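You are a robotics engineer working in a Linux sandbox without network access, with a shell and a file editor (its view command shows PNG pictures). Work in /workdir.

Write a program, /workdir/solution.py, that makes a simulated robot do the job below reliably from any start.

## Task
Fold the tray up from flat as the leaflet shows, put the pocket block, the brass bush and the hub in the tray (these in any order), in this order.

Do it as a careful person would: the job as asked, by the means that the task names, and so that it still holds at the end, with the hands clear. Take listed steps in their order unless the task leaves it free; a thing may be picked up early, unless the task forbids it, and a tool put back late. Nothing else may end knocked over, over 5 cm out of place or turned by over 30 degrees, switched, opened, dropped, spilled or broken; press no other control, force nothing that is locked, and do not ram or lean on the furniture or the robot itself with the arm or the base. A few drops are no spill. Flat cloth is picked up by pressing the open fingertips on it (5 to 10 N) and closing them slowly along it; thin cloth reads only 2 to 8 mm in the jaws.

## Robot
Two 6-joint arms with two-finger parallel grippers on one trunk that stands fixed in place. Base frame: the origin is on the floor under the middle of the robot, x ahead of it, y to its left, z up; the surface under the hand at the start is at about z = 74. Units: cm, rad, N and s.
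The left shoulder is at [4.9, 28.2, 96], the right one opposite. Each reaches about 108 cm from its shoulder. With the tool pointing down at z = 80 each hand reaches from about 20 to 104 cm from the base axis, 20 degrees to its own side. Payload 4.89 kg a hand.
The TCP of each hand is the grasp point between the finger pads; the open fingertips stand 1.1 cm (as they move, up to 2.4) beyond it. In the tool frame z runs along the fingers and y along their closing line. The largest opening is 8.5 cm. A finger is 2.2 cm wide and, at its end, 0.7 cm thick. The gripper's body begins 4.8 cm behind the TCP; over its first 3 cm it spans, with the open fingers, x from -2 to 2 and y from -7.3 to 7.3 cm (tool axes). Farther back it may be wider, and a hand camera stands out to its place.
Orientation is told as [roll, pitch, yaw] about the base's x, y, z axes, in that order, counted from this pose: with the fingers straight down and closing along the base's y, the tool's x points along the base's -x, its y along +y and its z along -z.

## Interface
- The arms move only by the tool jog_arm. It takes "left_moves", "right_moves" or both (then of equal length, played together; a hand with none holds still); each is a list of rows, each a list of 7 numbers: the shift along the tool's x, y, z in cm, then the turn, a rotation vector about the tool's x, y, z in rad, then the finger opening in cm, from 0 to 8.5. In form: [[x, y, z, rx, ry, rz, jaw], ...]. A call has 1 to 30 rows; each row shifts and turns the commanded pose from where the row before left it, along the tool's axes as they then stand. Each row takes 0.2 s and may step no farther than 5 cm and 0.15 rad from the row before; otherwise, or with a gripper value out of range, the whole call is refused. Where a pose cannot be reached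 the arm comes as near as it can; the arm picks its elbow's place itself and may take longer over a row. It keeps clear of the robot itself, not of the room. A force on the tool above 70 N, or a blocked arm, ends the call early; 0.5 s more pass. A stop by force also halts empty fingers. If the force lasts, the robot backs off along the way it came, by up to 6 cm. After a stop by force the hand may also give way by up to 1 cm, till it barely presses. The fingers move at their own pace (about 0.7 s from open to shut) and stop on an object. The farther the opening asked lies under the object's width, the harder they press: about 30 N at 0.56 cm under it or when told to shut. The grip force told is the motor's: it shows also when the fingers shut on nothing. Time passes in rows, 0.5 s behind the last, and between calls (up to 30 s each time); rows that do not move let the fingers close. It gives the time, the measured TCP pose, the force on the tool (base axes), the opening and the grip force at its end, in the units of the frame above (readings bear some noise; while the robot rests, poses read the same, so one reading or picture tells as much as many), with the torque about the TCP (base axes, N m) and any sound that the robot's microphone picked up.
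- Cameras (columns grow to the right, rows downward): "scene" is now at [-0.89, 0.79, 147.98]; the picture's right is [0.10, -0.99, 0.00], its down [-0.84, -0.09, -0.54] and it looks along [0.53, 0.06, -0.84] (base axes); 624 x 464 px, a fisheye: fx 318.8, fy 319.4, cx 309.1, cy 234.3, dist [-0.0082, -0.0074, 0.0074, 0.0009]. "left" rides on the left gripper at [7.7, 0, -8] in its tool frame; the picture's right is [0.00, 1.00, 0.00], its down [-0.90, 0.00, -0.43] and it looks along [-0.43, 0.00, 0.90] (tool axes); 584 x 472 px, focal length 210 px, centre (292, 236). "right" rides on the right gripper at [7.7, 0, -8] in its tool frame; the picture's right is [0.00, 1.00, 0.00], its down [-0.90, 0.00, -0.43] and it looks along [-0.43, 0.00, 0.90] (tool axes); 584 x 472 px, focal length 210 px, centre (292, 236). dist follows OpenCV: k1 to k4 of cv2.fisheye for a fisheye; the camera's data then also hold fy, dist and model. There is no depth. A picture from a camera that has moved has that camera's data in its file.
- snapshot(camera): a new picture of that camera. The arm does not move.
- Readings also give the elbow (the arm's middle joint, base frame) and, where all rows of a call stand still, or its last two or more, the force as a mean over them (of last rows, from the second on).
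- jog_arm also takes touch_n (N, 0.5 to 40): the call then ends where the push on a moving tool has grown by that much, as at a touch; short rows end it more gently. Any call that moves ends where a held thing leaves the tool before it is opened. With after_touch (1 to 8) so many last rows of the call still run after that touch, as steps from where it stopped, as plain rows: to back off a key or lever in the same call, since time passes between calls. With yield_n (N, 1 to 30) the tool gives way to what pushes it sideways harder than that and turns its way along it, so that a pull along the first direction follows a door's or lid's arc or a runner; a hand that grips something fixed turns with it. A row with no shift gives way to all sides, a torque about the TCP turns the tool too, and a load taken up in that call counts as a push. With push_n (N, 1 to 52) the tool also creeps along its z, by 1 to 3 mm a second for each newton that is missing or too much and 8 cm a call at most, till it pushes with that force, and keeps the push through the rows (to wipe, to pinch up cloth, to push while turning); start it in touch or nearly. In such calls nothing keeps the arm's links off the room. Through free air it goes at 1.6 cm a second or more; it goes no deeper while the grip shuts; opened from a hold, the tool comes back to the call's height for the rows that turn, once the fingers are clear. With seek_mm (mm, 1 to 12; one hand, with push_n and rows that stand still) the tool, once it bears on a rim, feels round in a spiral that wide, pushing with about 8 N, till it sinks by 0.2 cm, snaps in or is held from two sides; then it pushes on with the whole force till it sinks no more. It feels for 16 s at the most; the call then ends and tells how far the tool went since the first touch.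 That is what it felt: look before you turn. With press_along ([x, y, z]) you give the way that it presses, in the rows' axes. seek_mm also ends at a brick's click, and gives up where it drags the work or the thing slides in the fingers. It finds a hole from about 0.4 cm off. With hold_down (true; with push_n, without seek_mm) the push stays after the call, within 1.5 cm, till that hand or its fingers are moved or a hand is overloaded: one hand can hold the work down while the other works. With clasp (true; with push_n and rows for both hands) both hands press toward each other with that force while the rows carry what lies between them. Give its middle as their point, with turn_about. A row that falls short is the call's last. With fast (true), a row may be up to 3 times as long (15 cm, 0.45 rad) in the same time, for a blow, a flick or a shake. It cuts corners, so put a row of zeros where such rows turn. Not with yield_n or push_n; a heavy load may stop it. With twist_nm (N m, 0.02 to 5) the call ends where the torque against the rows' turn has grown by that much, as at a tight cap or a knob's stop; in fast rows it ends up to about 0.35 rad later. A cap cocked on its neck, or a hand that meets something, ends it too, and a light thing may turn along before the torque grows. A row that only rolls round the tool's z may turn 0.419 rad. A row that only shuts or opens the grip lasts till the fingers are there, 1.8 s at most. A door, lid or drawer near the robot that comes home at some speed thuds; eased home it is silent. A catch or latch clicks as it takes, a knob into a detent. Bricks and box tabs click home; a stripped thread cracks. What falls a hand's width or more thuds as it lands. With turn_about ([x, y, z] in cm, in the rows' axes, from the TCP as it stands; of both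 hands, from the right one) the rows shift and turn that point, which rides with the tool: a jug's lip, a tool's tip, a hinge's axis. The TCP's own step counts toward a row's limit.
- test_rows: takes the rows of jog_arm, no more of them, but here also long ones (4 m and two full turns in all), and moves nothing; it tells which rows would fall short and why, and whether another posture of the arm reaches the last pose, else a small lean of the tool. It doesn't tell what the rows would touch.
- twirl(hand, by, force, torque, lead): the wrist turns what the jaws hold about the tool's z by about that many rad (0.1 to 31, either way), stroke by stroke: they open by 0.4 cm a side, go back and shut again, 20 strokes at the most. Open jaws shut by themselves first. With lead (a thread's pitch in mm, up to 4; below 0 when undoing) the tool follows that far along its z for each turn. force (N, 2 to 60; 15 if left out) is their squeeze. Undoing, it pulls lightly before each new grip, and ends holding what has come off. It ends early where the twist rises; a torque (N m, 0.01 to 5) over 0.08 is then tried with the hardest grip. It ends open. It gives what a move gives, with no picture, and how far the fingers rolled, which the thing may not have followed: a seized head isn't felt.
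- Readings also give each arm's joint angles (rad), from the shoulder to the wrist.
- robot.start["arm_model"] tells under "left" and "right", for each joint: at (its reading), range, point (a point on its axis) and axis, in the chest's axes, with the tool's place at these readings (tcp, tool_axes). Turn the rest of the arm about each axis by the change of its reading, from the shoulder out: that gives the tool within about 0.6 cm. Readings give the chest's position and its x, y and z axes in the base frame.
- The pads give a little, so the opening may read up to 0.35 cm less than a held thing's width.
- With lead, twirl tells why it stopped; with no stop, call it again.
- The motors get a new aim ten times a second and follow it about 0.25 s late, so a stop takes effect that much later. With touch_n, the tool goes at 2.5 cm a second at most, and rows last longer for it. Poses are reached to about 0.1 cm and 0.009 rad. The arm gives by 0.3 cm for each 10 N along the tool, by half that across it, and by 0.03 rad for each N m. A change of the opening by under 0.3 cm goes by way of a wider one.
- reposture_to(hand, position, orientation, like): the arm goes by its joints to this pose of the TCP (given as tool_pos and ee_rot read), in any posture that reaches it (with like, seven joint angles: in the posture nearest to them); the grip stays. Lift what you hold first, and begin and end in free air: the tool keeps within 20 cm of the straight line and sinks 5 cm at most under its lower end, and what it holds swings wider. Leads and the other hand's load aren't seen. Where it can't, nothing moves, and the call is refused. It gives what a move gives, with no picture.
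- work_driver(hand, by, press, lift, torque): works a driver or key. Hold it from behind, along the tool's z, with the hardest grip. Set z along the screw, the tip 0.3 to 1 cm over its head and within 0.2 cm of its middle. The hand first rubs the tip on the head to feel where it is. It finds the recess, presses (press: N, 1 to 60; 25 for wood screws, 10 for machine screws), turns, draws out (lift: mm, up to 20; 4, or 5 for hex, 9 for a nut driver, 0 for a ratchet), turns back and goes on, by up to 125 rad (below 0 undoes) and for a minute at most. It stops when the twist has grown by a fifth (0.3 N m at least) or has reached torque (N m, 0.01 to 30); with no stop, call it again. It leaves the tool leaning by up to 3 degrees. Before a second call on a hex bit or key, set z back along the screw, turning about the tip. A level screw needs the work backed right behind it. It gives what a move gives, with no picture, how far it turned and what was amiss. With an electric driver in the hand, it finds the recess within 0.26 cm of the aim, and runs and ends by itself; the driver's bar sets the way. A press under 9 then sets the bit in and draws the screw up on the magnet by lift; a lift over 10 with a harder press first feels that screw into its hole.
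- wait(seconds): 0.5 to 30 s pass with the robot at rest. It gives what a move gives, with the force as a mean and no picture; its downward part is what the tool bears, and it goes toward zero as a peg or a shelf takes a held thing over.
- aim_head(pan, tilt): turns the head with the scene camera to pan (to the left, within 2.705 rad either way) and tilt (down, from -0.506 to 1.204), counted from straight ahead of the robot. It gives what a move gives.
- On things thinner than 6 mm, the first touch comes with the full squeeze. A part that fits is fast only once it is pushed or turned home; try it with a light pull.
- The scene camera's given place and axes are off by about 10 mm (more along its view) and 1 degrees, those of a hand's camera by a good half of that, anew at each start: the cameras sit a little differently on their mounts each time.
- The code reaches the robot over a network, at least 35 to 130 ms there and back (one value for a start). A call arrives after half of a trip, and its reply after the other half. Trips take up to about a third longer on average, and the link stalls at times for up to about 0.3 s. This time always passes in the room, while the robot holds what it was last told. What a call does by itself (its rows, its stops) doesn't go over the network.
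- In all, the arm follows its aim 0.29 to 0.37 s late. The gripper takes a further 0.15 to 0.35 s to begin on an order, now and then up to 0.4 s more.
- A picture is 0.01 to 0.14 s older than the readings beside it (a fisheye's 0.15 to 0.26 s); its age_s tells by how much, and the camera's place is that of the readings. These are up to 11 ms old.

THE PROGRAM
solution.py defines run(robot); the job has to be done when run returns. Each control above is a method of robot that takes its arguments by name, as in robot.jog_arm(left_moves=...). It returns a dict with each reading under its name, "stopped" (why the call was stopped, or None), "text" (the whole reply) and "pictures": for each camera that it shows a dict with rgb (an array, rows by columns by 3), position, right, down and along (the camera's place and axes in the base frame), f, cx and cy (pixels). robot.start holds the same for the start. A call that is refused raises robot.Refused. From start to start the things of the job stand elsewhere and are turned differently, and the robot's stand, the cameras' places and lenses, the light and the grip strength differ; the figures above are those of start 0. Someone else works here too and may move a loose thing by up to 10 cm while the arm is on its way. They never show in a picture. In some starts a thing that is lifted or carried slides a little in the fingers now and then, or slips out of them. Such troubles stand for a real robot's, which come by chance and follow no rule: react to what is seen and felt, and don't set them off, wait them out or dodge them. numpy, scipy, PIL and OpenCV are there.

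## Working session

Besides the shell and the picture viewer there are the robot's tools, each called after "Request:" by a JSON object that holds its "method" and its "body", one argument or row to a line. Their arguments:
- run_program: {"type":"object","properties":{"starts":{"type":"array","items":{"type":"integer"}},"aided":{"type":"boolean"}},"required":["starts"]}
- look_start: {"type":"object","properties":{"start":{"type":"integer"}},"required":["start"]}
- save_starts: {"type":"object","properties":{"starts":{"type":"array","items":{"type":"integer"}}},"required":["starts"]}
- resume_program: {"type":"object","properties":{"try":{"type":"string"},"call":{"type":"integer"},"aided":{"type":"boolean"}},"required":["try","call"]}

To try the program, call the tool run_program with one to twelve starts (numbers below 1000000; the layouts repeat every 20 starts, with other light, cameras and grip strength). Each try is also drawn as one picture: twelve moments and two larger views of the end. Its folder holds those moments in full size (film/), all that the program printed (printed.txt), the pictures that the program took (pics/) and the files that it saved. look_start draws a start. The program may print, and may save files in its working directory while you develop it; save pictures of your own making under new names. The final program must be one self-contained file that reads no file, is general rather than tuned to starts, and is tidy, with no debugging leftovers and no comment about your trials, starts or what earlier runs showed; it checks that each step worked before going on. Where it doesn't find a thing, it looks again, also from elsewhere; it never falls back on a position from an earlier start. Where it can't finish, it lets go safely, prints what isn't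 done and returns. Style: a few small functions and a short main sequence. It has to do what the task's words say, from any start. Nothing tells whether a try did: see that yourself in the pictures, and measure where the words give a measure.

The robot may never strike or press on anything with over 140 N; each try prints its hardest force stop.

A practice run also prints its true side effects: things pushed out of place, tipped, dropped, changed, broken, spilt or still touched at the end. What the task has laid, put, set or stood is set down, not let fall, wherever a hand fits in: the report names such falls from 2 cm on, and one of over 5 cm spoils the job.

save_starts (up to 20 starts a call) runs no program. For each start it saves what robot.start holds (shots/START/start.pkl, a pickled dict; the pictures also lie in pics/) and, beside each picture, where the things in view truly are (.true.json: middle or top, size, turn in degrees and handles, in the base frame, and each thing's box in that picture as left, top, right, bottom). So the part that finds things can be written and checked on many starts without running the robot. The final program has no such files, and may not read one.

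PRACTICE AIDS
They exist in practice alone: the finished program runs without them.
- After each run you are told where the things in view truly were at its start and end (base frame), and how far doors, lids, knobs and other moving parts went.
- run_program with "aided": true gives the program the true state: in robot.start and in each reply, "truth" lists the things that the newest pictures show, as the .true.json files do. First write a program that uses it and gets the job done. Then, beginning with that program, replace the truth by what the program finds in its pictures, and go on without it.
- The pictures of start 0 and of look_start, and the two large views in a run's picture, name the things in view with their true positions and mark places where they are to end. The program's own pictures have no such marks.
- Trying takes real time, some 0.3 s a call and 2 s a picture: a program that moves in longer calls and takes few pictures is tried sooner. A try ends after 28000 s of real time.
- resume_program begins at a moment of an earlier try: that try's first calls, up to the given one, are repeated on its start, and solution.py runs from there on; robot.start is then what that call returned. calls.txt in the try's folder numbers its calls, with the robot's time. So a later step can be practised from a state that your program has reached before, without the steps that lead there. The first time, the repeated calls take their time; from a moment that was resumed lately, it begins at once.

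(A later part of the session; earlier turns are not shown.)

```bash
cd /workdir && ls && wc -l src/*.py && cat dev/build.sh && cat src/a_base.py
```

```text
__pycache__
dev
mine
pics
runs
shots
solution.py
src
start0
truth_tab.py
  202 src/a_base.py
  117 src/b_parts.py
  295 src/b_see.py
  204 src/c_fold.py
  143 src/d_carry.py
  167 src/e_main.py
   43 src/t1.py
   12 src/t2.py
   17 src/x1.py
   20 src/x_exp.py
   33 src/z_aid.py
   53 src/z_log.py
 1306 total
#!/bin/bash
cd /workdir/src; cat a_base.py b_see.py b_parts.py c_fold.py d_carry.py e_main.py "$@" > ../solution.py; python -m py_compile ../solution.py && wc -l ../solution.py; python -m pyflakes ../solution.py 2>/dev/null
"""Fold a one-piece card tray up from flat, then put a block, a bush and a hub in it.

Lengths are in cm and angles in degrees. The tray's frame lies on the table under the middle
of its floor: X points away from the robot, Y along the tray to the left, Z up.
"""
import cv2
import numpy as np
from scipy.optimize import least_squares
from scipy.spatial.transform import Rotation

HANDS = ("left", "right")
SIDE = {"left": 1, "right": -1}
OTHER = {"left": "right", "right": "left"}
DOWN = np.diag([-1.0, 1.0, -1.0])
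UP = np.array([0.0, 0.0, 1.0])
LEVEL = np.eye(3)
HALF_FINGER = 1.1
TABLE = 74.0  # about; the true height is felt
CLEAR = 15.0  # fingertip height for looking and for travel
TRIES = 4


class Trouble(Exception):
    """A step did not go as it should."""


def sind(angle):
    return np.sin(np.radians(angle))


def cosd(angle):
    return np.cos(np.radians(angle))


def rot(axis, angle):
    return Rotation.from_euler(axis, angle, degrees=True).as_matrix()


def finger_reach(jaw):
    """How far the fingertips stand beyond the TCP at this opening."""
    return np.interp(jaw, [0, 2.07, 4, 5.46, 7.06, 8.5], [2.38, 2.40, 2.25, 2.01, 1.61, 1.08])


def between(*keys, n=5):
    """n even steps from each key to the next."""
    keys = np.array(keys, float)
    return [a + (b - a) * i / n for a, b in zip(keys, keys[1:]) for i in range(1, n + 1)]


# ---------------------------------------------------------------- the arms

class Arms:
    """Drives the hands through poses (position, rotation, opening) given in the base frame."""

    def __init__(self, robot):
        self.robot = robot
        self.reply = robot.start
        self.aim = {hand: (*self.pose(hand), min(self.width(hand), 8.5)) for hand in HANDS}
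        self.base = {hand: np.add(robot.start["chest position"], robot.start["arm_model"][hand]["point"][0])
                     for hand in HANDS}
        self.clicks = 0

    def pose(self, hand):
        turn = Rotation.from_euler("xyz", self.reply[hand + "_ee_rot"]).as_matrix()
        return np.array(self.reply[hand + "_tool_pos"], float), turn @ DOWN

    def force(self, hand):
        return np.array(self.reply[hand + "_ft_force"], float)

    def width(self, hand):
        return max(self.reply[hand + "_width"], 0.0)

    def fingertip(self, hand):
        position, turn = self.pose(hand)
        return position + turn[:, 2] * finger_reach(self.width(hand))

    def shifted(self, hand, shift, jaw=None):
        position, turn, opening = self.aim[hand]
        return position + shift, turn, opening if jaw is None else jaw

    def within_reach(self, hand, pose):
        """The pose, leaned about the fingertips toward the arm's base if the arm is too short."""
        position, turn, jaw = pose
        tip = position + turn[:, 2] * finger_reach(jaw)
        axis = np.cross(UP, self.base[hand] - tip)
        tilt = Rotation.from_rotvec(axis / np.linalg.norm(axis) * 0.5, degrees=True).as_matrix()
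        for _ in range(60):
            x, y, z = position - 24.2 * turn[:, 2] - self.base[hand]  # the wrist
            if np.hypot(np.sqrt(max(x * x + y * y - 13.3 ** 2, 0)) - 10, z) < 79.5:
                break
            turn = tilt @ turn
            position = tip - turn[:, 2] * finger_reach(jaw)
        return position, turn, jaw

    def routes(self, paths):
        """Each hand's pose or list of poses as a list of poses that it can reach."""
        return {hand: [self.within_reach(hand, pose) for pose in (path if isinstance(path, list) else [path])]
                for hand, path in paths.items()}

    def plan(self, paths, step, rows):
        """Cut the hands' paths into equally many short steps."""
        track = {hand: [self.aim[hand]] for hand in paths}
        for k in range(max(map(len, paths.values()))):
            legs = {}
            for hand, path in paths.items():
                start, goal = track[hand][-1], path[min(k, len(path) - 1)]
                legs[hand] = (start, goal[0] - start[0],
                              Rotation.from_matrix(start[1].T @ goal[1]).as_rotvec(), goal[2])
            n = int(np.ceil(max(max(np.linalg.norm(shift) / step, np.linalg.norm(turn) / 0.14, rows)
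                                for _, shift, turn, _ in legs.values())))
            for hand, (start, shift, turn, jaw) in legs.items():
                track[hand] += [(start[0] + shift * i / n,
                                 start[1] @ Rotation.from_rotvec(turn * i / n).as_matrix(), jaw)
                                for i in range(1, n + 1)]
        return {hand: poses[1:] for hand, poses in track.items()}

    def jog(self, track, **options):
        """One call through these short steps; returns why it stopped early, if it did."""
        moves = {}
        for hand, poses in track.items():
            moves[hand + "_moves"] = [
                [*map(float, a[1].T @ (b[0] - a[0])),
                 *map(float, Rotation.from_matrix(a[1].T @ b[1]).as_rotvec()), float(b[2])]
                for a, b in zip([self.aim[hand]] + poses, poses)]
        try:
            self.reply = self.robot.jog_arm(**moves, **options)
        except self.robot.Refused as refusal:
            raise Trouble(str(refusal)) from refusal
        self.clicks += sum(line.count("click") for line in self.reply["text"].splitlines()
                           if line.startswith("heard"))
        for hand, poses in track.items():
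            self.aim[hand] = poses[-1]
        if self.reply["stopped"]:
            self.aim = {hand: (*self.pose(hand), self.aim[hand][2]) for hand in HANDS}
        return self.reply["stopped"]

    def move(self, paths, step=4.0, rows=1, carrying=False):
        """Follow a pose or a list of poses with each hand named."""
        idle = {hand: [self.aim[hand]] for hand in HANDS if hand not in paths}
        track = self.plan(self.routes(paths), step, rows)
        stops = 0
        while any(track.values()):
            stopped = self.jog({hand: poses[:30] for hand, poses in track.items()})
            if not stopped:
                track = {hand: poses[30:] for hand, poses in track.items()}
                continue
            stops += 1
            if carrying or "left the tool" not in stopped or stops > 4:
                raise Trouble(stopped)
            # Card sliding out between the fingers ends a call too, and a hand that holds the
            # tray down loses its pressure by that: restore it and carry on from the same row.
            row = int(stopped.split("row")[1].split()[0])
            rest = {hand: poses[min(row, len(poses)) - 1:] for hand, poses in track.items()}
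            track = self.plan({**idle, **rest}, step, 1)

    def travel(self, paths, carrying=False):
        """Move through free air, then take out what error the last pose was reached with."""
        paths = self.routes(paths)
        self.move({hand: path + path[-1:] for hand, path in paths.items()}, carrying=carrying)
        for hand, path in paths.items():
            position, turn = self.pose(hand)
            if np.linalg.norm(position - path[-1][0]) > 1.0:
                self.aim[hand] = (position, turn, path[-1][2])
                raise Trouble(f"the {hand} hand did not get where it was sent")
            self.aim[hand] = (position, *path[-1][1:])

    def lower(self, hand, depth, force=5, step=0.2):
        """Creep down until something pushes back; tells whether something did."""
        track = self.plan({hand: [self.shifted(hand, -depth * UP)]}, max(step, depth / 29), 1)
        stopped = self.jog(track, touch_n=force)
        if stopped and "left the tool" in stopped:
            raise Trouble(stopped)
        return bool(stopped)

    def lean_on(self, hand, wanted):
        """Adjust a hand that is in contact until it feels the wanted force."""
        for _ in range(2):
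            error = np.clip((self.force(hand) - wanted) / [40, 40, 24], -1, 1)
            self.move({hand: [self.shifted(hand, error)] * 4})


class Frame:
    """A place and a heading on the table."""

    def __init__(self, origin, yaw):
        self.origin, self.yaw = np.array(origin, float), yaw

    @property
    def axes(self):
        return rot("z", self.yaw)

    def world(self, point):
        return self.origin + np.asarray(point, float) @ self.axes.T

    def local(self, point):
        return (np.asarray(point, float) - self.origin) @ self.axes

    def tip(self, point, turn=LEVEL, jaw=0.0, spot=(0, 0)):
        """The pose that puts a spot (tool x, y) of the fingertips' end at a point."""
        turn = self.axes @ turn @ DOWN
        return self.world(point) - turn @ [*spot, finger_reach(jaw)], turn, jaw
```

```bash
cd /workdir && cat src/c_fold.py src/e_main.py
```

```text
# ---------------------------------------------------------------- folding moves

def crosswise(hand):
    """The tool turned to close across the tray, its camera toward the hand's own end."""
    return rot("z", -90 * SIDE[hand])


def post(tray, hand):
    """Where a hand waits and looks down on its half of the tray."""
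    return tray.tip([3, 12 * SIDE[hand], CLEAR])


def parked(tray, hand):
    """Where a hand is out of the other's way and out of the head's view of the tray."""
    return Frame([50, tray.origin[1] + 36 * SIDE[hand], tray.origin[2]], 0).tip([0, 0, 22], jaw=8.5)


def rise(arms, tray, hand):
    """Lift a hand straight out of the work, first opening it if it pinches something."""
    if 0.4 < arms.width(hand) < 4 and arms.aim[hand][2] < 4:
        arms.move({hand: arms.shifted(hand, 0, 4.5)}, rows=5)
    lift = CLEAR - 3 - tray.local(arms.fingertip(hand))[2]
    if lift > 0:
        arms.move({hand: [arms.shifted(hand, UP * min(lift, 2.5)), arms.shifted(hand, UP * lift)]}, rows=2)


def withdraw(arms, tray, *hands):
    for hand in hands:
        rise(arms, tray, hand)
    arms.travel({hand: post(tray, hand) for hand in hands})


def hold_floor(arms, eyes, hand, spot, brace=(0, 0), load=30):
    """Pin the floor to the table with shut fingers that lean out of the other hand's way."""
    tray = eyes.tray

    def at(z):
        return tray.tip([*spot, z], rot("x", -28 * SIDE[hand]), spot=(0, 0.5 * SIDE[hand]))
    arms.travel({hand: at(9)})
    if not eyes.follow_tray(OTHER[hand]):
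        raise Trouble("the tray was moved")
    arms.travel({hand: at(1.5)})
    arms.move({hand: at(-0.5)}, rows=5)
    arms.lean_on(hand, tray.axes @ [-brace[0], -brace[1], load])
    if not eyes.follow_tray(OTHER[hand]):
        raise Trouble("the tray was moved")


def hold_ears(arms, eyes, hand):
    """Press lightly on the two folded ears at the hand's end, which stands both walls upright."""
    def at(jaw, z):
        return eyes.tray.tip([0, 10.7 * SIDE[hand], z], crosswise(hand), jaw)
    arms.travel({hand: at(8.5, 9)})
    if not eyes.follow_tray(OTHER[hand]):
        raise Trouble("the tray was moved")
    arms.travel({hand: at(8.5, 6.2)})
    arms.move({hand: [at(8.5, 5.2), at(7.8, 4.95), at(7.1, 4.7), at(6.4, 4.45), at(5.8, 4.35)]}, rows=3)
    arms.move({hand: at(6.5, 4.5)}, rows=4)
    if not eyes.follow_tray(OTHER[hand]):
        raise Trouble("the tray was moved")


def prise(arms, hand, at, outward, length, push, angle):
    """Lift a flat panel by friction on its edge; it stays up far enough for a fingertip.

    at(u, z) is the pose with the finger's face u outside the hinge and its tip at height z.
    """
    skim = 0.07  # a fingertip that drags on the table chatters
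    arms.travel({hand: [at(length + 0.7, z) for z in (11, 1.0)]})
    for force in (push, push + 1, push + 2):
        arms.travel({hand: at(length + 0.7, 0.2)})
        u = length - force / 35
        arms.move({hand: [at(length + 0.5, skim), at(length + 0.1, skim), at(u, skim)]}, rows=3)
        u += np.clip((arms.force(hand) @ outward - force) / 28, -0.4, 0.4)
        arms.move({hand: at(u, skim)}, rows=2)
        arms.move({hand: [at(u * cosd(a), (u + 0.15) * sind(a)) for a in np.linspace(0, angle, 6)[1:]]})
        bearing = arms.force(hand) @ (outward * cosd(angle) + UP * sind(angle))
        back = [at(length * cosd(a) + 0.5, length * sind(a)) for a in (angle - 8, angle - 20)]
        arms.move({hand: back + [at(length + 0.5, 1.5), at(length + 0.45, 0.65)]})
        if bearing > 1.5:
            return


def fold_wall(arms, tray, hand, d):
    """Fold the front (d = -1) or back (d = 1) wall far past upright, as it springs back."""
    def at(u, z, y=0):
        return tray.tip([d * (6.17 + u), y * SIDE[hand], z], spot=(HALF_FINGER * d, 0))

    def behind(angle, y):
        return at(3.9 * cosd(angle), 3.9 * sind(angle), y)

    if tray.angle["wall", d] < 15:
        prise(arms, hand, at, d * tray.axes[:, 0], 5.05, 15, 50)
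    else:
        arms.travel({hand: [at(5.7, 11), at(5.7, 0.65)]})
    arms.move({hand: [at(5.05 * cosd(a) + 0.15 * sind(a) - 0.25, 5.05 * sind(a) - 1.1)
                      for a in range(20, 86, 5)]})
    arms.move({hand: [behind(a, np.interp(a, [90, 115], [0, 6])) for a in np.linspace(90, 134, 12)]})
    arms.robot.wait(seconds=10)
    arms.move({hand: [behind(a, 6) for a in range(134, 59, -10)] + [at(2.5, 9, 6)]})


def fold_ear(arms, tray, hand, d):
    """Sweep the front or back ear at the hand's end into the tray, again well past square."""
    s = SIDE[hand]

    def behind(angle, z=1.5):
        along = np.array([-d * sind(angle), s * cosd(angle)])
        ahead = np.array([-d * cosd(angle), -s * sind(angle)])
        finger = 0.15 + np.abs(ahead) @ [HALF_FINGER, 0.65]
        return tray.tip([*([6.6 * d, 10.5 * s] + 4 * along - finger * ahead), z])

    arms.travel({hand: [tray.tip([10 * d, 14.3 * s, z]) for z in (8, 1.5)]})
    arms.move({hand: [behind(a) for a in np.linspace(-10, 150, 24)]}, step=0.9)
    arms.robot.wait(seconds=10)
    arms.move({hand: [behind(a) for a in np.linspace(150, 55, 10)] + [behind(55, 8)]})


def on_flap(outer, top, inner, r, off=0.15):
    """The point (outward from the floor's end, up) at r along the end flap's inner wall.

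    outer and top are the angles of the first two hinges, inner is the inner wall's own slope,
    and off is the distance from its middle toward the side that fingers push on.
    """
    return np.array([5.1 * cosd(outer) + 0.65 * cosd(outer + top) + r * cosd(inner) + off * sind(inner),
                     5.1 * sind(outer) + 0.65 * sind(outer + top) + r * sind(inner) - off * cosd(inner) + 0.15])


def stand_flap(arms, tray, hand):
    """Raise the end flap against the ears; let go, it stays about half way up."""
    s = SIDE[hand]

    def at(u, z):
        return tray.tip([0, s * (16.6 + u), z], crosswise(hand), spot=(-HALF_FINGER, 0))

    def under(outer, top, inner):
        u, z = (on_flap(outer, top, inner, 4.8) - [0.15, 1.2] if inner < 90
                else on_flap(outer, top, inner, 3.6, 0.05))
        return at(u - 5.75, z)

    if tray.angle["inner", s] + 2 * tray.angle["outer", s] < 15:
        prise(arms, hand, at, s * tray.axes[:, 1], 4.9, 13, 58)
    else:
        arms.travel({hand: [at(5.7, 11), at(5.7, 0.65)]})
    keys = [(0, 0, 24), (8, 5, 52), (45, 5, 90), (90, 8, 133)]
    arms.move({hand: [under(*key) for key in between(*keys)]}, rows=2)
    arms.robot.wait(seconds=10)
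    arms.move({hand: [under(*key) for key in between(keys[3], keys[2])] + [at(0, 8)]})


def crease_flap(arms, tray, hand):
    """Roll the flap over the ears, pressing close to its top strip so that this hinge gives."""
    s = SIDE[hand]

    def at(point, lean=0):
        turn = rot("x", -s * lean) @ crosswise(hand)
        return tray.tip([0, s * (10.85 + point[0]), point[1]], turn, spot=(-HALF_FINGER, 0))

    def on(outer, top, inner, lean=0, push=0):
        return at(on_flap(outer, top, inner, 1.2, 0.15 - push), lean)

    keys = [(40, 3, 65, 30, 0), (65, 5, 93, 15, 0), (90, 8, 124, 0, 0.1),
            (90, 25, 150, 0, 0.35), (90, 50, 180, 0, 0.4)]
    arms.travel({hand: [at([9.5, 13]), at([9.5, 7], 15), at([7.5, 6], 30)]})
    arms.move({hand: [on(*key) for key in [keys[0]] + between(*keys)]})
    for top, depth, lean in ((70, 0.5, 0), (90, 0.7, 0), (100, 0.7, -10)):
        arms.move({hand: at(on_flap(90, top, 180 - lean, 1.2) - [0, depth], lean)}, rows=4)
    arms.robot.wait(seconds=3)
    arms.move({hand: [on(89, 90, 200), on(80, 65, 175), on(60, 50, 145), at([3, 9])]}, rows=2)


def tuck_flap(arms, tray, hand):
    """Hook the inner wall down with one finger, pinch it to the outer wall and dip its tabs."""
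    s = SIDE[hand]

    def at(u, z, jaw):
        return tray.tip([0, s * (10.85 + u), z], jaw=jaw, spot=(0, -s * jaw / 2))

    keys = [(40, 50, 115), (55, 55, 140), (85, 80, 200)]
    arms.travel({hand: at(2, 11, 6.5)})
    arms.move({hand: [at(*on_flap(*key, 3.4), 6.5) for key in [keys[0]] + between(*keys)]})
    u, z = on_flap(90, 80, 203, 3.4)
    arms.move({hand: [at(u, z, jaw) for jaw in (5.8, 5.0, 0.2 - u)]}, rows=2)
    for u, z in ((-3.45, 3.5), (-2.95, 2.8), (-2.9, 1.7), (-2.9, 0.7),
                 (-2.3, 0.8), (-1.7, 0.9), (-1.2, 0.95), (-0.7, 0.95)):
        arms.move({hand: at(u, z, 0.15 - u)}, rows=3)
    arms.move({hand: arms.shifted(hand, 0, 0.0)}, rows=4)
    arms.move({hand: arms.shifted(hand, 0, 0.75)}, rows=4)
    arms.move({hand: arms.shifted(hand, -0.9 * UP)}, rows=5)
    arms.move({hand: [arms.shifted(hand, 0.4 * UP, 1.3), arms.shifted(hand, 0.9 * UP, 4.0),
                      arms.shifted(hand, 9 * UP, 4.0)]}, rows=4)


def seat_flap(arms, tray, hand):
    """Press the end wall's top to drive its tabs into the slots; returns how high it then stands."""
    def at(z):
        return tray.tip([0, 10.3 * SIDE[hand], z], crosswise(hand))
    arms.travel({hand: [at(9), at(6.2)]})
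    arms.move({hand: [at(z) for z in (5.2, 4.9, 4.6, 4.3, 4.0)]}, rows=3)
    height = tray.local(arms.fingertip(hand))[2] if arms.force(hand)[2] > 20 else np.inf
    arms.move({hand: at(9)}, rows=3)
    return height


# ---------------------------------------------------------------- the steps; each tells if it worked

def survey(arms, eyes):
    """Find the blank, feel the table's height and calibrate the hand cameras on the blank."""
    for view in eyes.scan():
        eyes.spot_parts(view)
        tray = find_blank(view, eyes.table)
        if tray:
            break
    else:
        arms.travel({hand: parked(Frame([0, 0, eyes.table], 0), hand) for hand in HANDS})
        return False
    eyes.tray = tray
    withdraw(arms, tray, *HANDS)
    tray.slide(eyes.view("left"))
    hand = "left" if tray.origin[1] > 0 else "right"
    arms.travel({OTHER[hand]: tray.tip([0, -22 * SIDE[hand], CLEAR])})
    arms.travel({hand: [tray.tip([0, 3 * SIDE[hand], z]) for z in (CLEAR, 4)]})
    touched = arms.lower(hand, 2.5, step=0.5) or arms.lower(hand, 4)
    contact = arms.fingertip(hand)
    withdraw(arms, tray, hand)
    if touched:
        eyes.table = tray.origin[2] = contact[2] - CARD
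    views = []
    for turned in (True, False):
        arms.travel({hand: tray.tip([0, 12 * SIDE[hand], CLEAR], crosswise(hand)) if turned else post(tray, hand)
                     for hand in HANDS})
        views += [(hand, eyes.view(hand)) for hand in HANDS]
    tray.slide(views[-1][1])
    mounts = calibrate(tray, views)
    if not (touched and tray.covers(contact) and min(agreement(tray, view) for _, view in views) > 0.8):
        eyes.table = TABLE
        arms.travel({hand: parked(tray, hand) for hand in HANDS})
        return False
    eyes.mounts = mounts
    for _, view in views:
        eyes.spot_parts(view)
    return True


def review(arms, eyes, hand, kind):
    """Take both hands away, the working one first, and see how the card stays."""
    withdraw(arms, eyes.tray, hand)
    withdraw(arms, eyes.tray, OTHER[hand])
    eyes.follow_tray(hand, kind)


def raise_wall(arms, eyes, d):
    tray = eyes.tray
    hand = "left" if d * tray.yaw > 0 else "right"
    eyes.follow_tray(hand, "wall")
    if tray.angle["wall", d] < 70:
        make_room(arms, eyes)
        hold_floor(arms, eyes, OTHER[hand], (-3 * d, -SIDE[hand]), brace=(6 * d, 0))
        fold_wall(arms, tray, hand, d)
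        review(arms, eyes, hand, "wall")
    return tray.angle["wall", d] >= 70


def turn_in_ears(arms, eyes, hand):
    tray, s = eyes.tray, SIDE[hand]

    def open_ears():
        return [d for d in (-1, 1) if tray.angle["ear", d, s] < 70]
    eyes.follow_tray(hand, "ear")
    if open_ears():
        make_room(arms, eyes)
        hold_floor(arms, eyes, OTHER[hand], (0, -2.5 * s), load=20)
        for d in open_ears():
            fold_ear(arms, tray, hand, d)
        review(arms, eyes, hand, "ear")
    return not open_ears()


def raise_end(arms, eyes, hand):
    tray, s = eyes.tray, SIDE[hand]
    eyes.follow_tray(hand, "end")
    if tray.angle["outer", s] < 38:
        make_room(arms, eyes)
        hold_floor(arms, eyes, OTHER[hand], (0, -2.5 * s), brace=(0, 4 * s))
        stand_flap(arms, tray, hand)
        review(arms, eyes, hand, "end")
    return tray.angle["outer", s] >= 38


def lock_end(arms, eyes, hand):
    tray, s = eyes.tray, SIDE[hand]
    if not raise_end(arms, eyes, hand):
        return False
    if tray.angle["outer", -s] > 80:
        hold_floor(arms, eyes, OTHER[hand], (0, -2.5 * s), brace=(0, 4 * s))
    else:
        hold_ears(arms, eyes, OTHER[hand])
    if tray.angle["top", s] < 40:
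        crease_flap(arms, tray, hand)
        withdraw(arms, tray, hand)
        eyes.follow_tray(hand, "end")
        if tray.angle["top", s] < 40:
            return False
    arms.clicks = 0
    tuck_flap(arms, tray, hand)
    withdraw(arms, tray, hand)
    eyes.follow_tray(hand, "end")
    if tray.angle["outer", s] < 80:
        return False
    height = seat_flap(arms, tray, hand)
    review(arms, eyes, hand, "end")
    return (arms.clicks >= 2 or height < 5.42) and tray.angle["outer", s] > 80


def stow(arms, eyes, part):
    tray = eyes.tray

    def berth(hand):
        for _ in range(TRIES):
            arms.travel({hand: gripping(part, Frame(tray.world([*part.berth, CARD]), tray.yaw), CARRY)},
                        carrying=True)
            if eyes.follow_tray(hand):
                return Frame(tray.world([*part.berth, CARD]), tray.yaw)
        raise Trouble("the tray does not lie still")
    hand = carry(arms, eyes, part, berth)
    arms.travel({hand: tray.tip([3, part.berth[1], CLEAR], jaw=8.5)})
    return part.spot(eyes.view(hand), eyes.table, least=0.6) and tray.covers(part.place.origin, margin=1.2)


def let_go(arms, eyes):
    """Set down whatever a hand still holds and lift both hands out of the work."""
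    for hand in HANDS:
        if holds(arms, hand):
            arms.lower(hand, max(arms.fingertip(hand)[2] - eyes.table, 0.5))
            arms.move({hand: arms.shifted(hand, 0, min(arms.width(hand) + 1.6, 8.5))}, rows=5)
    for hand in sorted(HANDS, key=lambda hand: -arms.fingertip(hand)[2]):
        rise(arms, Frame([0, 0, eyes.table], 0), hand)


def persist(arms, eyes, name, step, *what):
    """Repeat a step until it has worked, drawing back after each mishap."""
    for attempt in range(TRIES):
        try:
            if attempt and step is not survey:
                withdraw(arms, eyes.tray, *HANDS)
            if step(arms, eyes, *what):
                return True
            print(f"{name}: not done yet")
        except Trouble as trouble:
            print(f"{name}: {trouble}")
        let_go(arms, eyes)
    return False


def run(robot):
    arms, eyes = Arms(robot), Eyes(robot)
    steps = [("find the blank", survey),
             ("fold up the front wall", raise_wall, -1), ("fold up the back wall", raise_wall, 1),
             *((f"turn in the {hand} ears", turn_in_ears, hand) for hand in HANDS),
             *((f"roll over and lock the {hand} end", lock_end, hand) for hand in HANDS),
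             *((f"put the {part.name} in the tray", stow, part) for part in eyes.parts)]
    try:
        while steps and persist(arms, eyes, *steps[0]):
            steps.pop(0)
        if eyes.tray:
            arms.travel({hand: parked(eyes.tray, hand) for hand in HANDS})
    except Trouble as trouble:
        print(f"The hands could not draw back: {trouble}")
    print("Not done: " + "; ".join(step[0] for step in steps) if steps else "The tray is folded and filled.")
```

```bash
cd /workdir && cat src/b_see.py
```

```text
# ---------------------------------------------------------------- seeing

TABLE_COLOUR = np.array([100.0, 120.0, 146.0])
CARD = 0.3  # thickness
STAGES = {  # angles at which the hinges may come to rest
    "wall": [[0], [20], [45], [78]],
    "ear": [[0], [40], [88]],
    "end": [[0, 0, 0], [0, 0, 22], [12, 0, 45], [25, 0, 22], [48, 2, 22], [52, 28, 22], [52, 55, 22],
            [52, 55, 64], [90, 90, 90]]}


class View:
    """A picture with its camera, its colours balanced on the table top."""

    def __init__(self, picture, table, mount=np.zeros(6)):
        self.picture, self.mount, self.shape = picture, mount, picture["rgb"].shape[:2]
        self.axes = np.array([picture[name] for name in ("right", "down", "along")], float).T
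        self.focal = np.array([picture["f"], picture.get("fy", picture["f"])])
        self.centre = np.array([picture["cx"], picture["cy"]])
        self.fisheye = np.array(picture["dist"], float) if "dist" in picture else None
        rgb = cv2.GaussianBlur(picture["rgb"].astype(np.float32), (0, 0), 0.7)
        self.rgb = rgb * (TABLE_COLOUR / self.table_colour(rgb, table)).astype(np.float32)
        red, green, blue = np.moveaxis(np.log(self.rgb + 8), 2, 0)
        self.warmth, self.yellowness = red - blue, 2 * green - red - blue
        self.light = self.rgb.mean(axis=2) / TABLE_COLOUR.mean()
        self.table = (self.warmth < -0.17) & (self.light > 0.35)
        self.card = (self.warmth > 0.17) & (self.light > 0.2)

    def table_colour(self, rgb, table):
        """The bluest widespread colour where the picture shows the work area."""
        x, y = np.meshgrid(np.arange(35, 95, 0.5), np.arange(-65, 65, 0.5))
        pixels = self.project(np.stack([x, y, np.full(x.shape, table)], -1).reshape(-1, 3))
        column, row = pixels[self.shows(pixels)].astype(int).T
        colours = rgb[row, column]
        colours = colours[colours.mean(axis=1) > 60] + 1
        if len(colours) < 100:
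            return TABLE_COLOUR
        warmth = np.log(colours[:, 0] / colours[:, 2])
        return np.median(colours[np.abs(warmth - np.percentile(warmth, 20)) < 0.08], axis=0)

    def place(self, mount=None):
        """The camera's position and axes, corrected for how it really sits on its mount."""
        mount = self.mount if mount is None else mount
        return (self.picture["position"] + self.axes @ mount[:3],
                self.axes @ cv2.Rodrigues(np.radians(mount[3:]))[0])

    def project(self, points, mount=None):
        position, axes = self.place(mount)
        seen = (points - position) @ axes
        flat = seen[:, :2] / np.maximum(seen[:, 2:], 0.5)
        if self.fisheye is not None:
            flat = cv2.fisheye.distortPoints(flat[None], np.eye(3), self.fisheye)[0]
        return flat * self.focal + self.centre

    def ground(self, pixels, height):
        """Where the rays through these pixels reach that height."""
        flat = (np.array(pixels, float).reshape(-1, 2) - self.centre) / self.focal
        if self.fisheye is not None:
            flat = cv2.fisheye.undistortPoints(flat[None], np.eye(3), self.fisheye)[0]
        position, axes = self.place()
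        rays = np.column_stack([flat, np.ones(len(flat))]) @ axes.T
        return position + rays * ((height - position[2]) / np.minimum(rays[:, 2], -0.05))[:, None]

    def shows(self, pixels, margin=1):
        return ((pixels > margin) & (pixels < np.array(self.shape[::-1]) - 1 - margin)).all(axis=1)

    def sample(self, image, points):
        """An image's values at these points, and zero where they are out of the picture."""
        pixels = self.project(points)
        column, row = (pixels * self.shows(pixels)[:, None]).round().astype(int).T
        return image[row, column] * self.shows(pixels)

    def paint(self, solids):
        """The silhouette of some convex solids, each given by its corners."""
        mask = np.zeros(self.shape, np.uint8)
        pixels = np.clip(self.project(np.vstack(solids)), -3000, 3000)
        for corners in np.split(pixels, np.cumsum([len(solid) for solid in solids])[:-1]):
            cv2.fillConvexPoly(mask, cv2.convexHull(np.round(corners * 16).astype(np.int32)), 1, shift=4)
        return mask


def climb(score, start, steps, halvings):
    """Raise a score by trying steps of shrinking size along each coordinate."""
    best, top = np.array(start, float), score(np.array(start, float))
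    for size in 0.5 ** np.arange(halvings + 1):
        for _ in range(12):
            tries = [best + sign * size * step for step in np.diag(steps) for sign in (-1, 1)]
            scores = [score(point) for point in tries]
            if max(scores) <= top:
                break
            best, top = tries[int(np.argmax(scores))], max(scores)
    return best, top


def long_axis(shape):
    """The heading of a shape's longer side, from its moments."""
    return np.degrees(np.arctan2(2 * shape["mu11"], shape["mu20"] - shape["mu02"])) / 2


def slab(outline, flip=(1, 1)):
    return np.array([[x * flip[0], y * flip[1], z] for x, y in outline for z in (0, CARD)])


def strip(near, far):
    """A panel across the tray's end, from (half width, Y) to (half width, Y)."""
    return [(near[0], near[1]), (far[0], far[1]), (-far[0], far[1]), (-near[0], near[1])]


def blank():
    """The panels as they lie flat, each with the hinges (name, axis, point) that carry it."""
    panels = [(slab(strip((6.17, -10.85), (6.17, 10.85))), [])]
    ear = [(6.46, 10.5), (11.02, 10.5), (10.77, 13.87), (9.5, 16.3), (6.46, 16.3)]
    for d in (-1, 1):
        wall = (("wall", d), [0, -d, 0], [6.17 * d, 0, CARD / 2])
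        panels.append((slab([(6.17, -10.5), (11.2, -10.5), (11.2, 10.5), (6.17, 10.5)], (d, 1)), [wall]))
        panels += [(slab(ear, (d, s)), [(("ear", d, s), [s, 0, 0], [0, 10.5 * s, CARD / 2]), wall])
                   for s in (-1, 1)]
    for s in (-1, 1):
        hinges = []
        for name, near, far in (("outer", (6.31, 10.85), (6.31, 16.06)), ("top", (5.88, 15.95), (5.88, 16.6)),
                                ("inner", (5.88, 16.6), (5.61, 21.55))):
            hinges = [((name, s), [s, 0, 0], [0, near[1] * s, CARD / 2])] + hinges
            panels.append((slab(strip(near, far), (1, s)), hinges))
    return panels


class Tray(Frame):
    """Where the tray lies and how far each of its hinges is folded."""
    PANELS = blank()
    HINGES = [hinges[0][0] for _, hinges in PANELS[1:]]

    def __init__(self, origin, yaw):
        super().__init__(origin, yaw)
        self.angle = dict.fromkeys(self.HINGES, 0.0)

    @property
    def state(self):
        return np.array([*self.origin[:2], self.yaw, *self.angle.values()])

    @state.setter
    def state(self, state):
        self.origin[:2], self.yaw = state[:2], state[2]
        self.angle.update(zip(self.HINGES, state[3:]))

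    def solids(self, state):
        angle = dict(zip(self.HINGES, np.radians(state[3:])))
        axes = cv2.Rodrigues(UP * np.radians(state[2]))[0]
        solids = []
        for corners, hinges in self.PANELS:
            for name, axis, point in hinges:
                corners = (corners - point) @ cv2.Rodrigues(np.multiply(axis, angle[name]))[0].T + point
            solids.append(corners @ axes.T + [state[0], state[1], self.origin[2]])
        return solids

    def match(self, view):
        """A score of states: the card that their silhouette covers, less the table that it covers."""
        evidence = view.card.astype(np.float32) - view.table
        return lambda state: cv2.sumElems(evidence * view.paint(self.solids(state)))[0]

    def slide(self, view):
        """Shift and turn the model onto the card in a picture."""
        score, angles = self.match(view), self.state[3:]
        place, _ = climb(lambda place: score([*place, *angles]), self.state[:3], (3, 3, 6), 3)
        self.state = [*place, *angles]

    def recognise(self, view, kind, s):
        """Pick the best fitting stage for the walls, or for the ears or the end on side s."""
        score = self.match(view)
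        groups = {"wall": [[("wall", d)] for d in (-1, 1)], "ear": [[("ear", d, s)] for d in (-1, 1)],
                  "end": [[("outer", s), ("top", s), ("inner", s)]]}
        for hinges in groups[kind]:
            states = np.tile(self.state, (len(STAGES[kind]) + 1, 1))
            states[1:, [3 + self.HINGES.index(hinge) for hinge in hinges]] = STAGES[kind]
            scores = np.array([score(state) for state in states])
            scores[0] += 40
            self.state = states[np.argmax(scores)]

    def covers(self, point, margin=0.0):
        """Whether a point is over the tray's floor, that far inside its edges."""
        return bool((np.abs(self.local(point)[:2]) < np.array([6.0, 10.0]) - margin).all())


def outline(view, solids, reach):
    """Find the card's edge against the table near the silhouette of the solids.

    Returns, for each sample of the silhouette where it is found, the two corners that the sample
    lies between, its share of the way, the edge's pixel and its normal; then the number of
    samples at which the picture shows only card or only table.
    """
    mask, pixels = view.paint(solids), view.project(np.vstack(solids))
    samples, first = [], 0
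    for solid in solids:
        corners = pixels[first:first + len(solid)]
        hull = first + cv2.convexHull(corners.astype(np.float32), returnPoints=False).ravel()
        for a, b in zip(hull, np.roll(hull, -1)):
            n = int(min(np.linalg.norm(pixels[b] - pixels[a]), 600) / 4)
            samples += [(a, b, (i + 0.5) / n) for i in range(n if n > 1 else 0)]
        first += len(solid)
    a, b, share = np.array(samples).T
    a, b, share = a.astype(int), b.astype(int), share[:, None]
    points = view.project(np.vstack(solids)[a] * (1 - share) + np.vstack(solids)[b] * share)
    normals = (pixels[b] - pixels[a]) @ [[0, -1], [1, 0]]
    normals /= np.linalg.norm(normals, axis=1, keepdims=True)
    lines = (points[:, None] + normals[:, None] * np.arange(-reach - 3, reach + 4)[:, None]).astype(np.float32)

    def along(image):
        return cv2.remap(image.astype(np.float32), lines[..., 0], lines[..., 1], cv2.INTER_LINEAR)

    free = (along(mask)[:, reach + 5:reach + 9].max(axis=1) < 0.5) & view.shows(points, reach + 3)
    card, table = along(view.card) > 0.5, along(view.table) > 0.5
    redness = along(view.rgb[..., 0] - view.rgb[..., 2])
    drop = redness[:, 1:-5] + redness[:, 2:-4] - redness[:, 4:-2] - redness[:, 5:-1]
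    valid = card[:, :-6] & table[:, 6:]
    best = np.clip(np.argmax(drop * valid, axis=1), 1, 2 * reach - 1)
    rows = np.arange(len(best))
    before, peak, after = (drop[rows, best + k] for k in (-1, 0, 1))
    offset = best - reach + np.clip((after - before) / np.maximum(4 * peak - 2 * before - 2 * after, 1), -1, 1)
    found = free & valid[rows, best]
    missed = np.count_nonzero(free & ~found & (card.all(axis=1) | table.all(axis=1)))
    edges = points + normals * offset[:, None]
    return [values[found] for values in (a, b, share, edges, normals)], missed


def misfit(view, corners, samples, mount=None):
    """How many pixels the model's silhouette lies outside the edge that was found."""
    a, b, share, edges, normals = samples
    points = view.project(corners[a] * (1 - share) + corners[b] * share, mount)
    return ((points - edges) * normals).sum(axis=1)


def agreement(tray, view):
    """The share of the tray's visible outline that lies where the picture shows it."""
    solids = tray.solids(tray.state)
    samples, missed = outline(view, solids, 3)
    good = np.count_nonzero(np.abs(misfit(view, np.vstack(solids), samples)) < 1.8)
    return good / max(len(samples[0]) + missed, 80)


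def fit_tray(tray, view):
    """Refine the tray's state on the edges in a picture; returns how well they then agree."""
    start = tray.state
    settled = (start[3:] < 3) | (start[3:] > 84)
    doubt = np.array([1.0, 1.0, 2.0, *np.where(settled, 1.0, 5.0)])
    for reach in (10, 5, 3):
        samples, _ = outline(view, tray.solids(tray.state), reach)

        def errors(state):
            pixels = misfit(view, np.vstack(tray.solids(state)), samples)
            return np.concatenate([0.5 * pixels, (state - start) / doubt])
        tray.state = least_squares(errors, tray.state, loss="soft_l1", f_scale=0.5, x_scale=doubt, max_nfev=8).x
    return agreement(tray, view)


def calibrate(tray, views):
    """Fit the flat blank's place and each hand camera's mount to pictures from several sides."""
    doubt = np.array([3, 3, 3] + 2 * [0.6, 0.6, 0.6, 0.7, 0.7, 0.7])
    start = np.concatenate([tray.state[:3], np.zeros(12)])
    values, flat = start, np.zeros(len(tray.HINGES))

    def mounts(values):
        return dict(zip(HANDS, values[3:].reshape(2, 6)))

    for reach in (24, 12, 5, 3):
        solids = tray.solids([*values[:3], *flat])
        found = [(hand, view, outline(view, solids, reach)[0]) for hand, view in views]

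        def errors(values):
            corners = np.vstack(tray.solids([*values[:3], *flat]))
            pixels = [misfit(view, corners, samples, mounts(values)[hand]) for hand, view, samples in found]
            return np.concatenate(pixels + [(values - start) / doubt])
        values = least_squares(errors, values, loss="soft_l1", x_scale=doubt, max_nfev=12).x
        for hand, view in views:
            view.mount = mounts(values)[hand]
    tray.state = [*values[:3], *flat]
    return mounts(values)


def find_blank(view, table):
    """The flat blank, if the picture shows all of it."""
    labels = cv2.connectedComponents(view.card.astype(np.uint8))[1]
    best = None
    for label in np.flatnonzero(np.bincount(labels.ravel()) > 800)[1:]:
        rim = max(cv2.findContours((labels == label).astype(np.uint8), cv2.RETR_EXTERNAL,
                                   cv2.CHAIN_APPROX_NONE)[0], key=len)
        shape = cv2.moments(view.ground(rim, table)[:, :2].astype(np.float32))
        if not 500 < shape["m00"] < 1100:
            continue
        tray = Tray([shape["m10"] / shape["m00"], shape["m01"] / shape["m00"], table], long_axis(shape) % 180 - 90)
        tray.slide(view)
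        filled = tray.match(view)(tray.state) / view.paint(tray.solids(tray.state)).sum()
        if filled > (best[0] if best else 0.75):
            best = filled, tray
```

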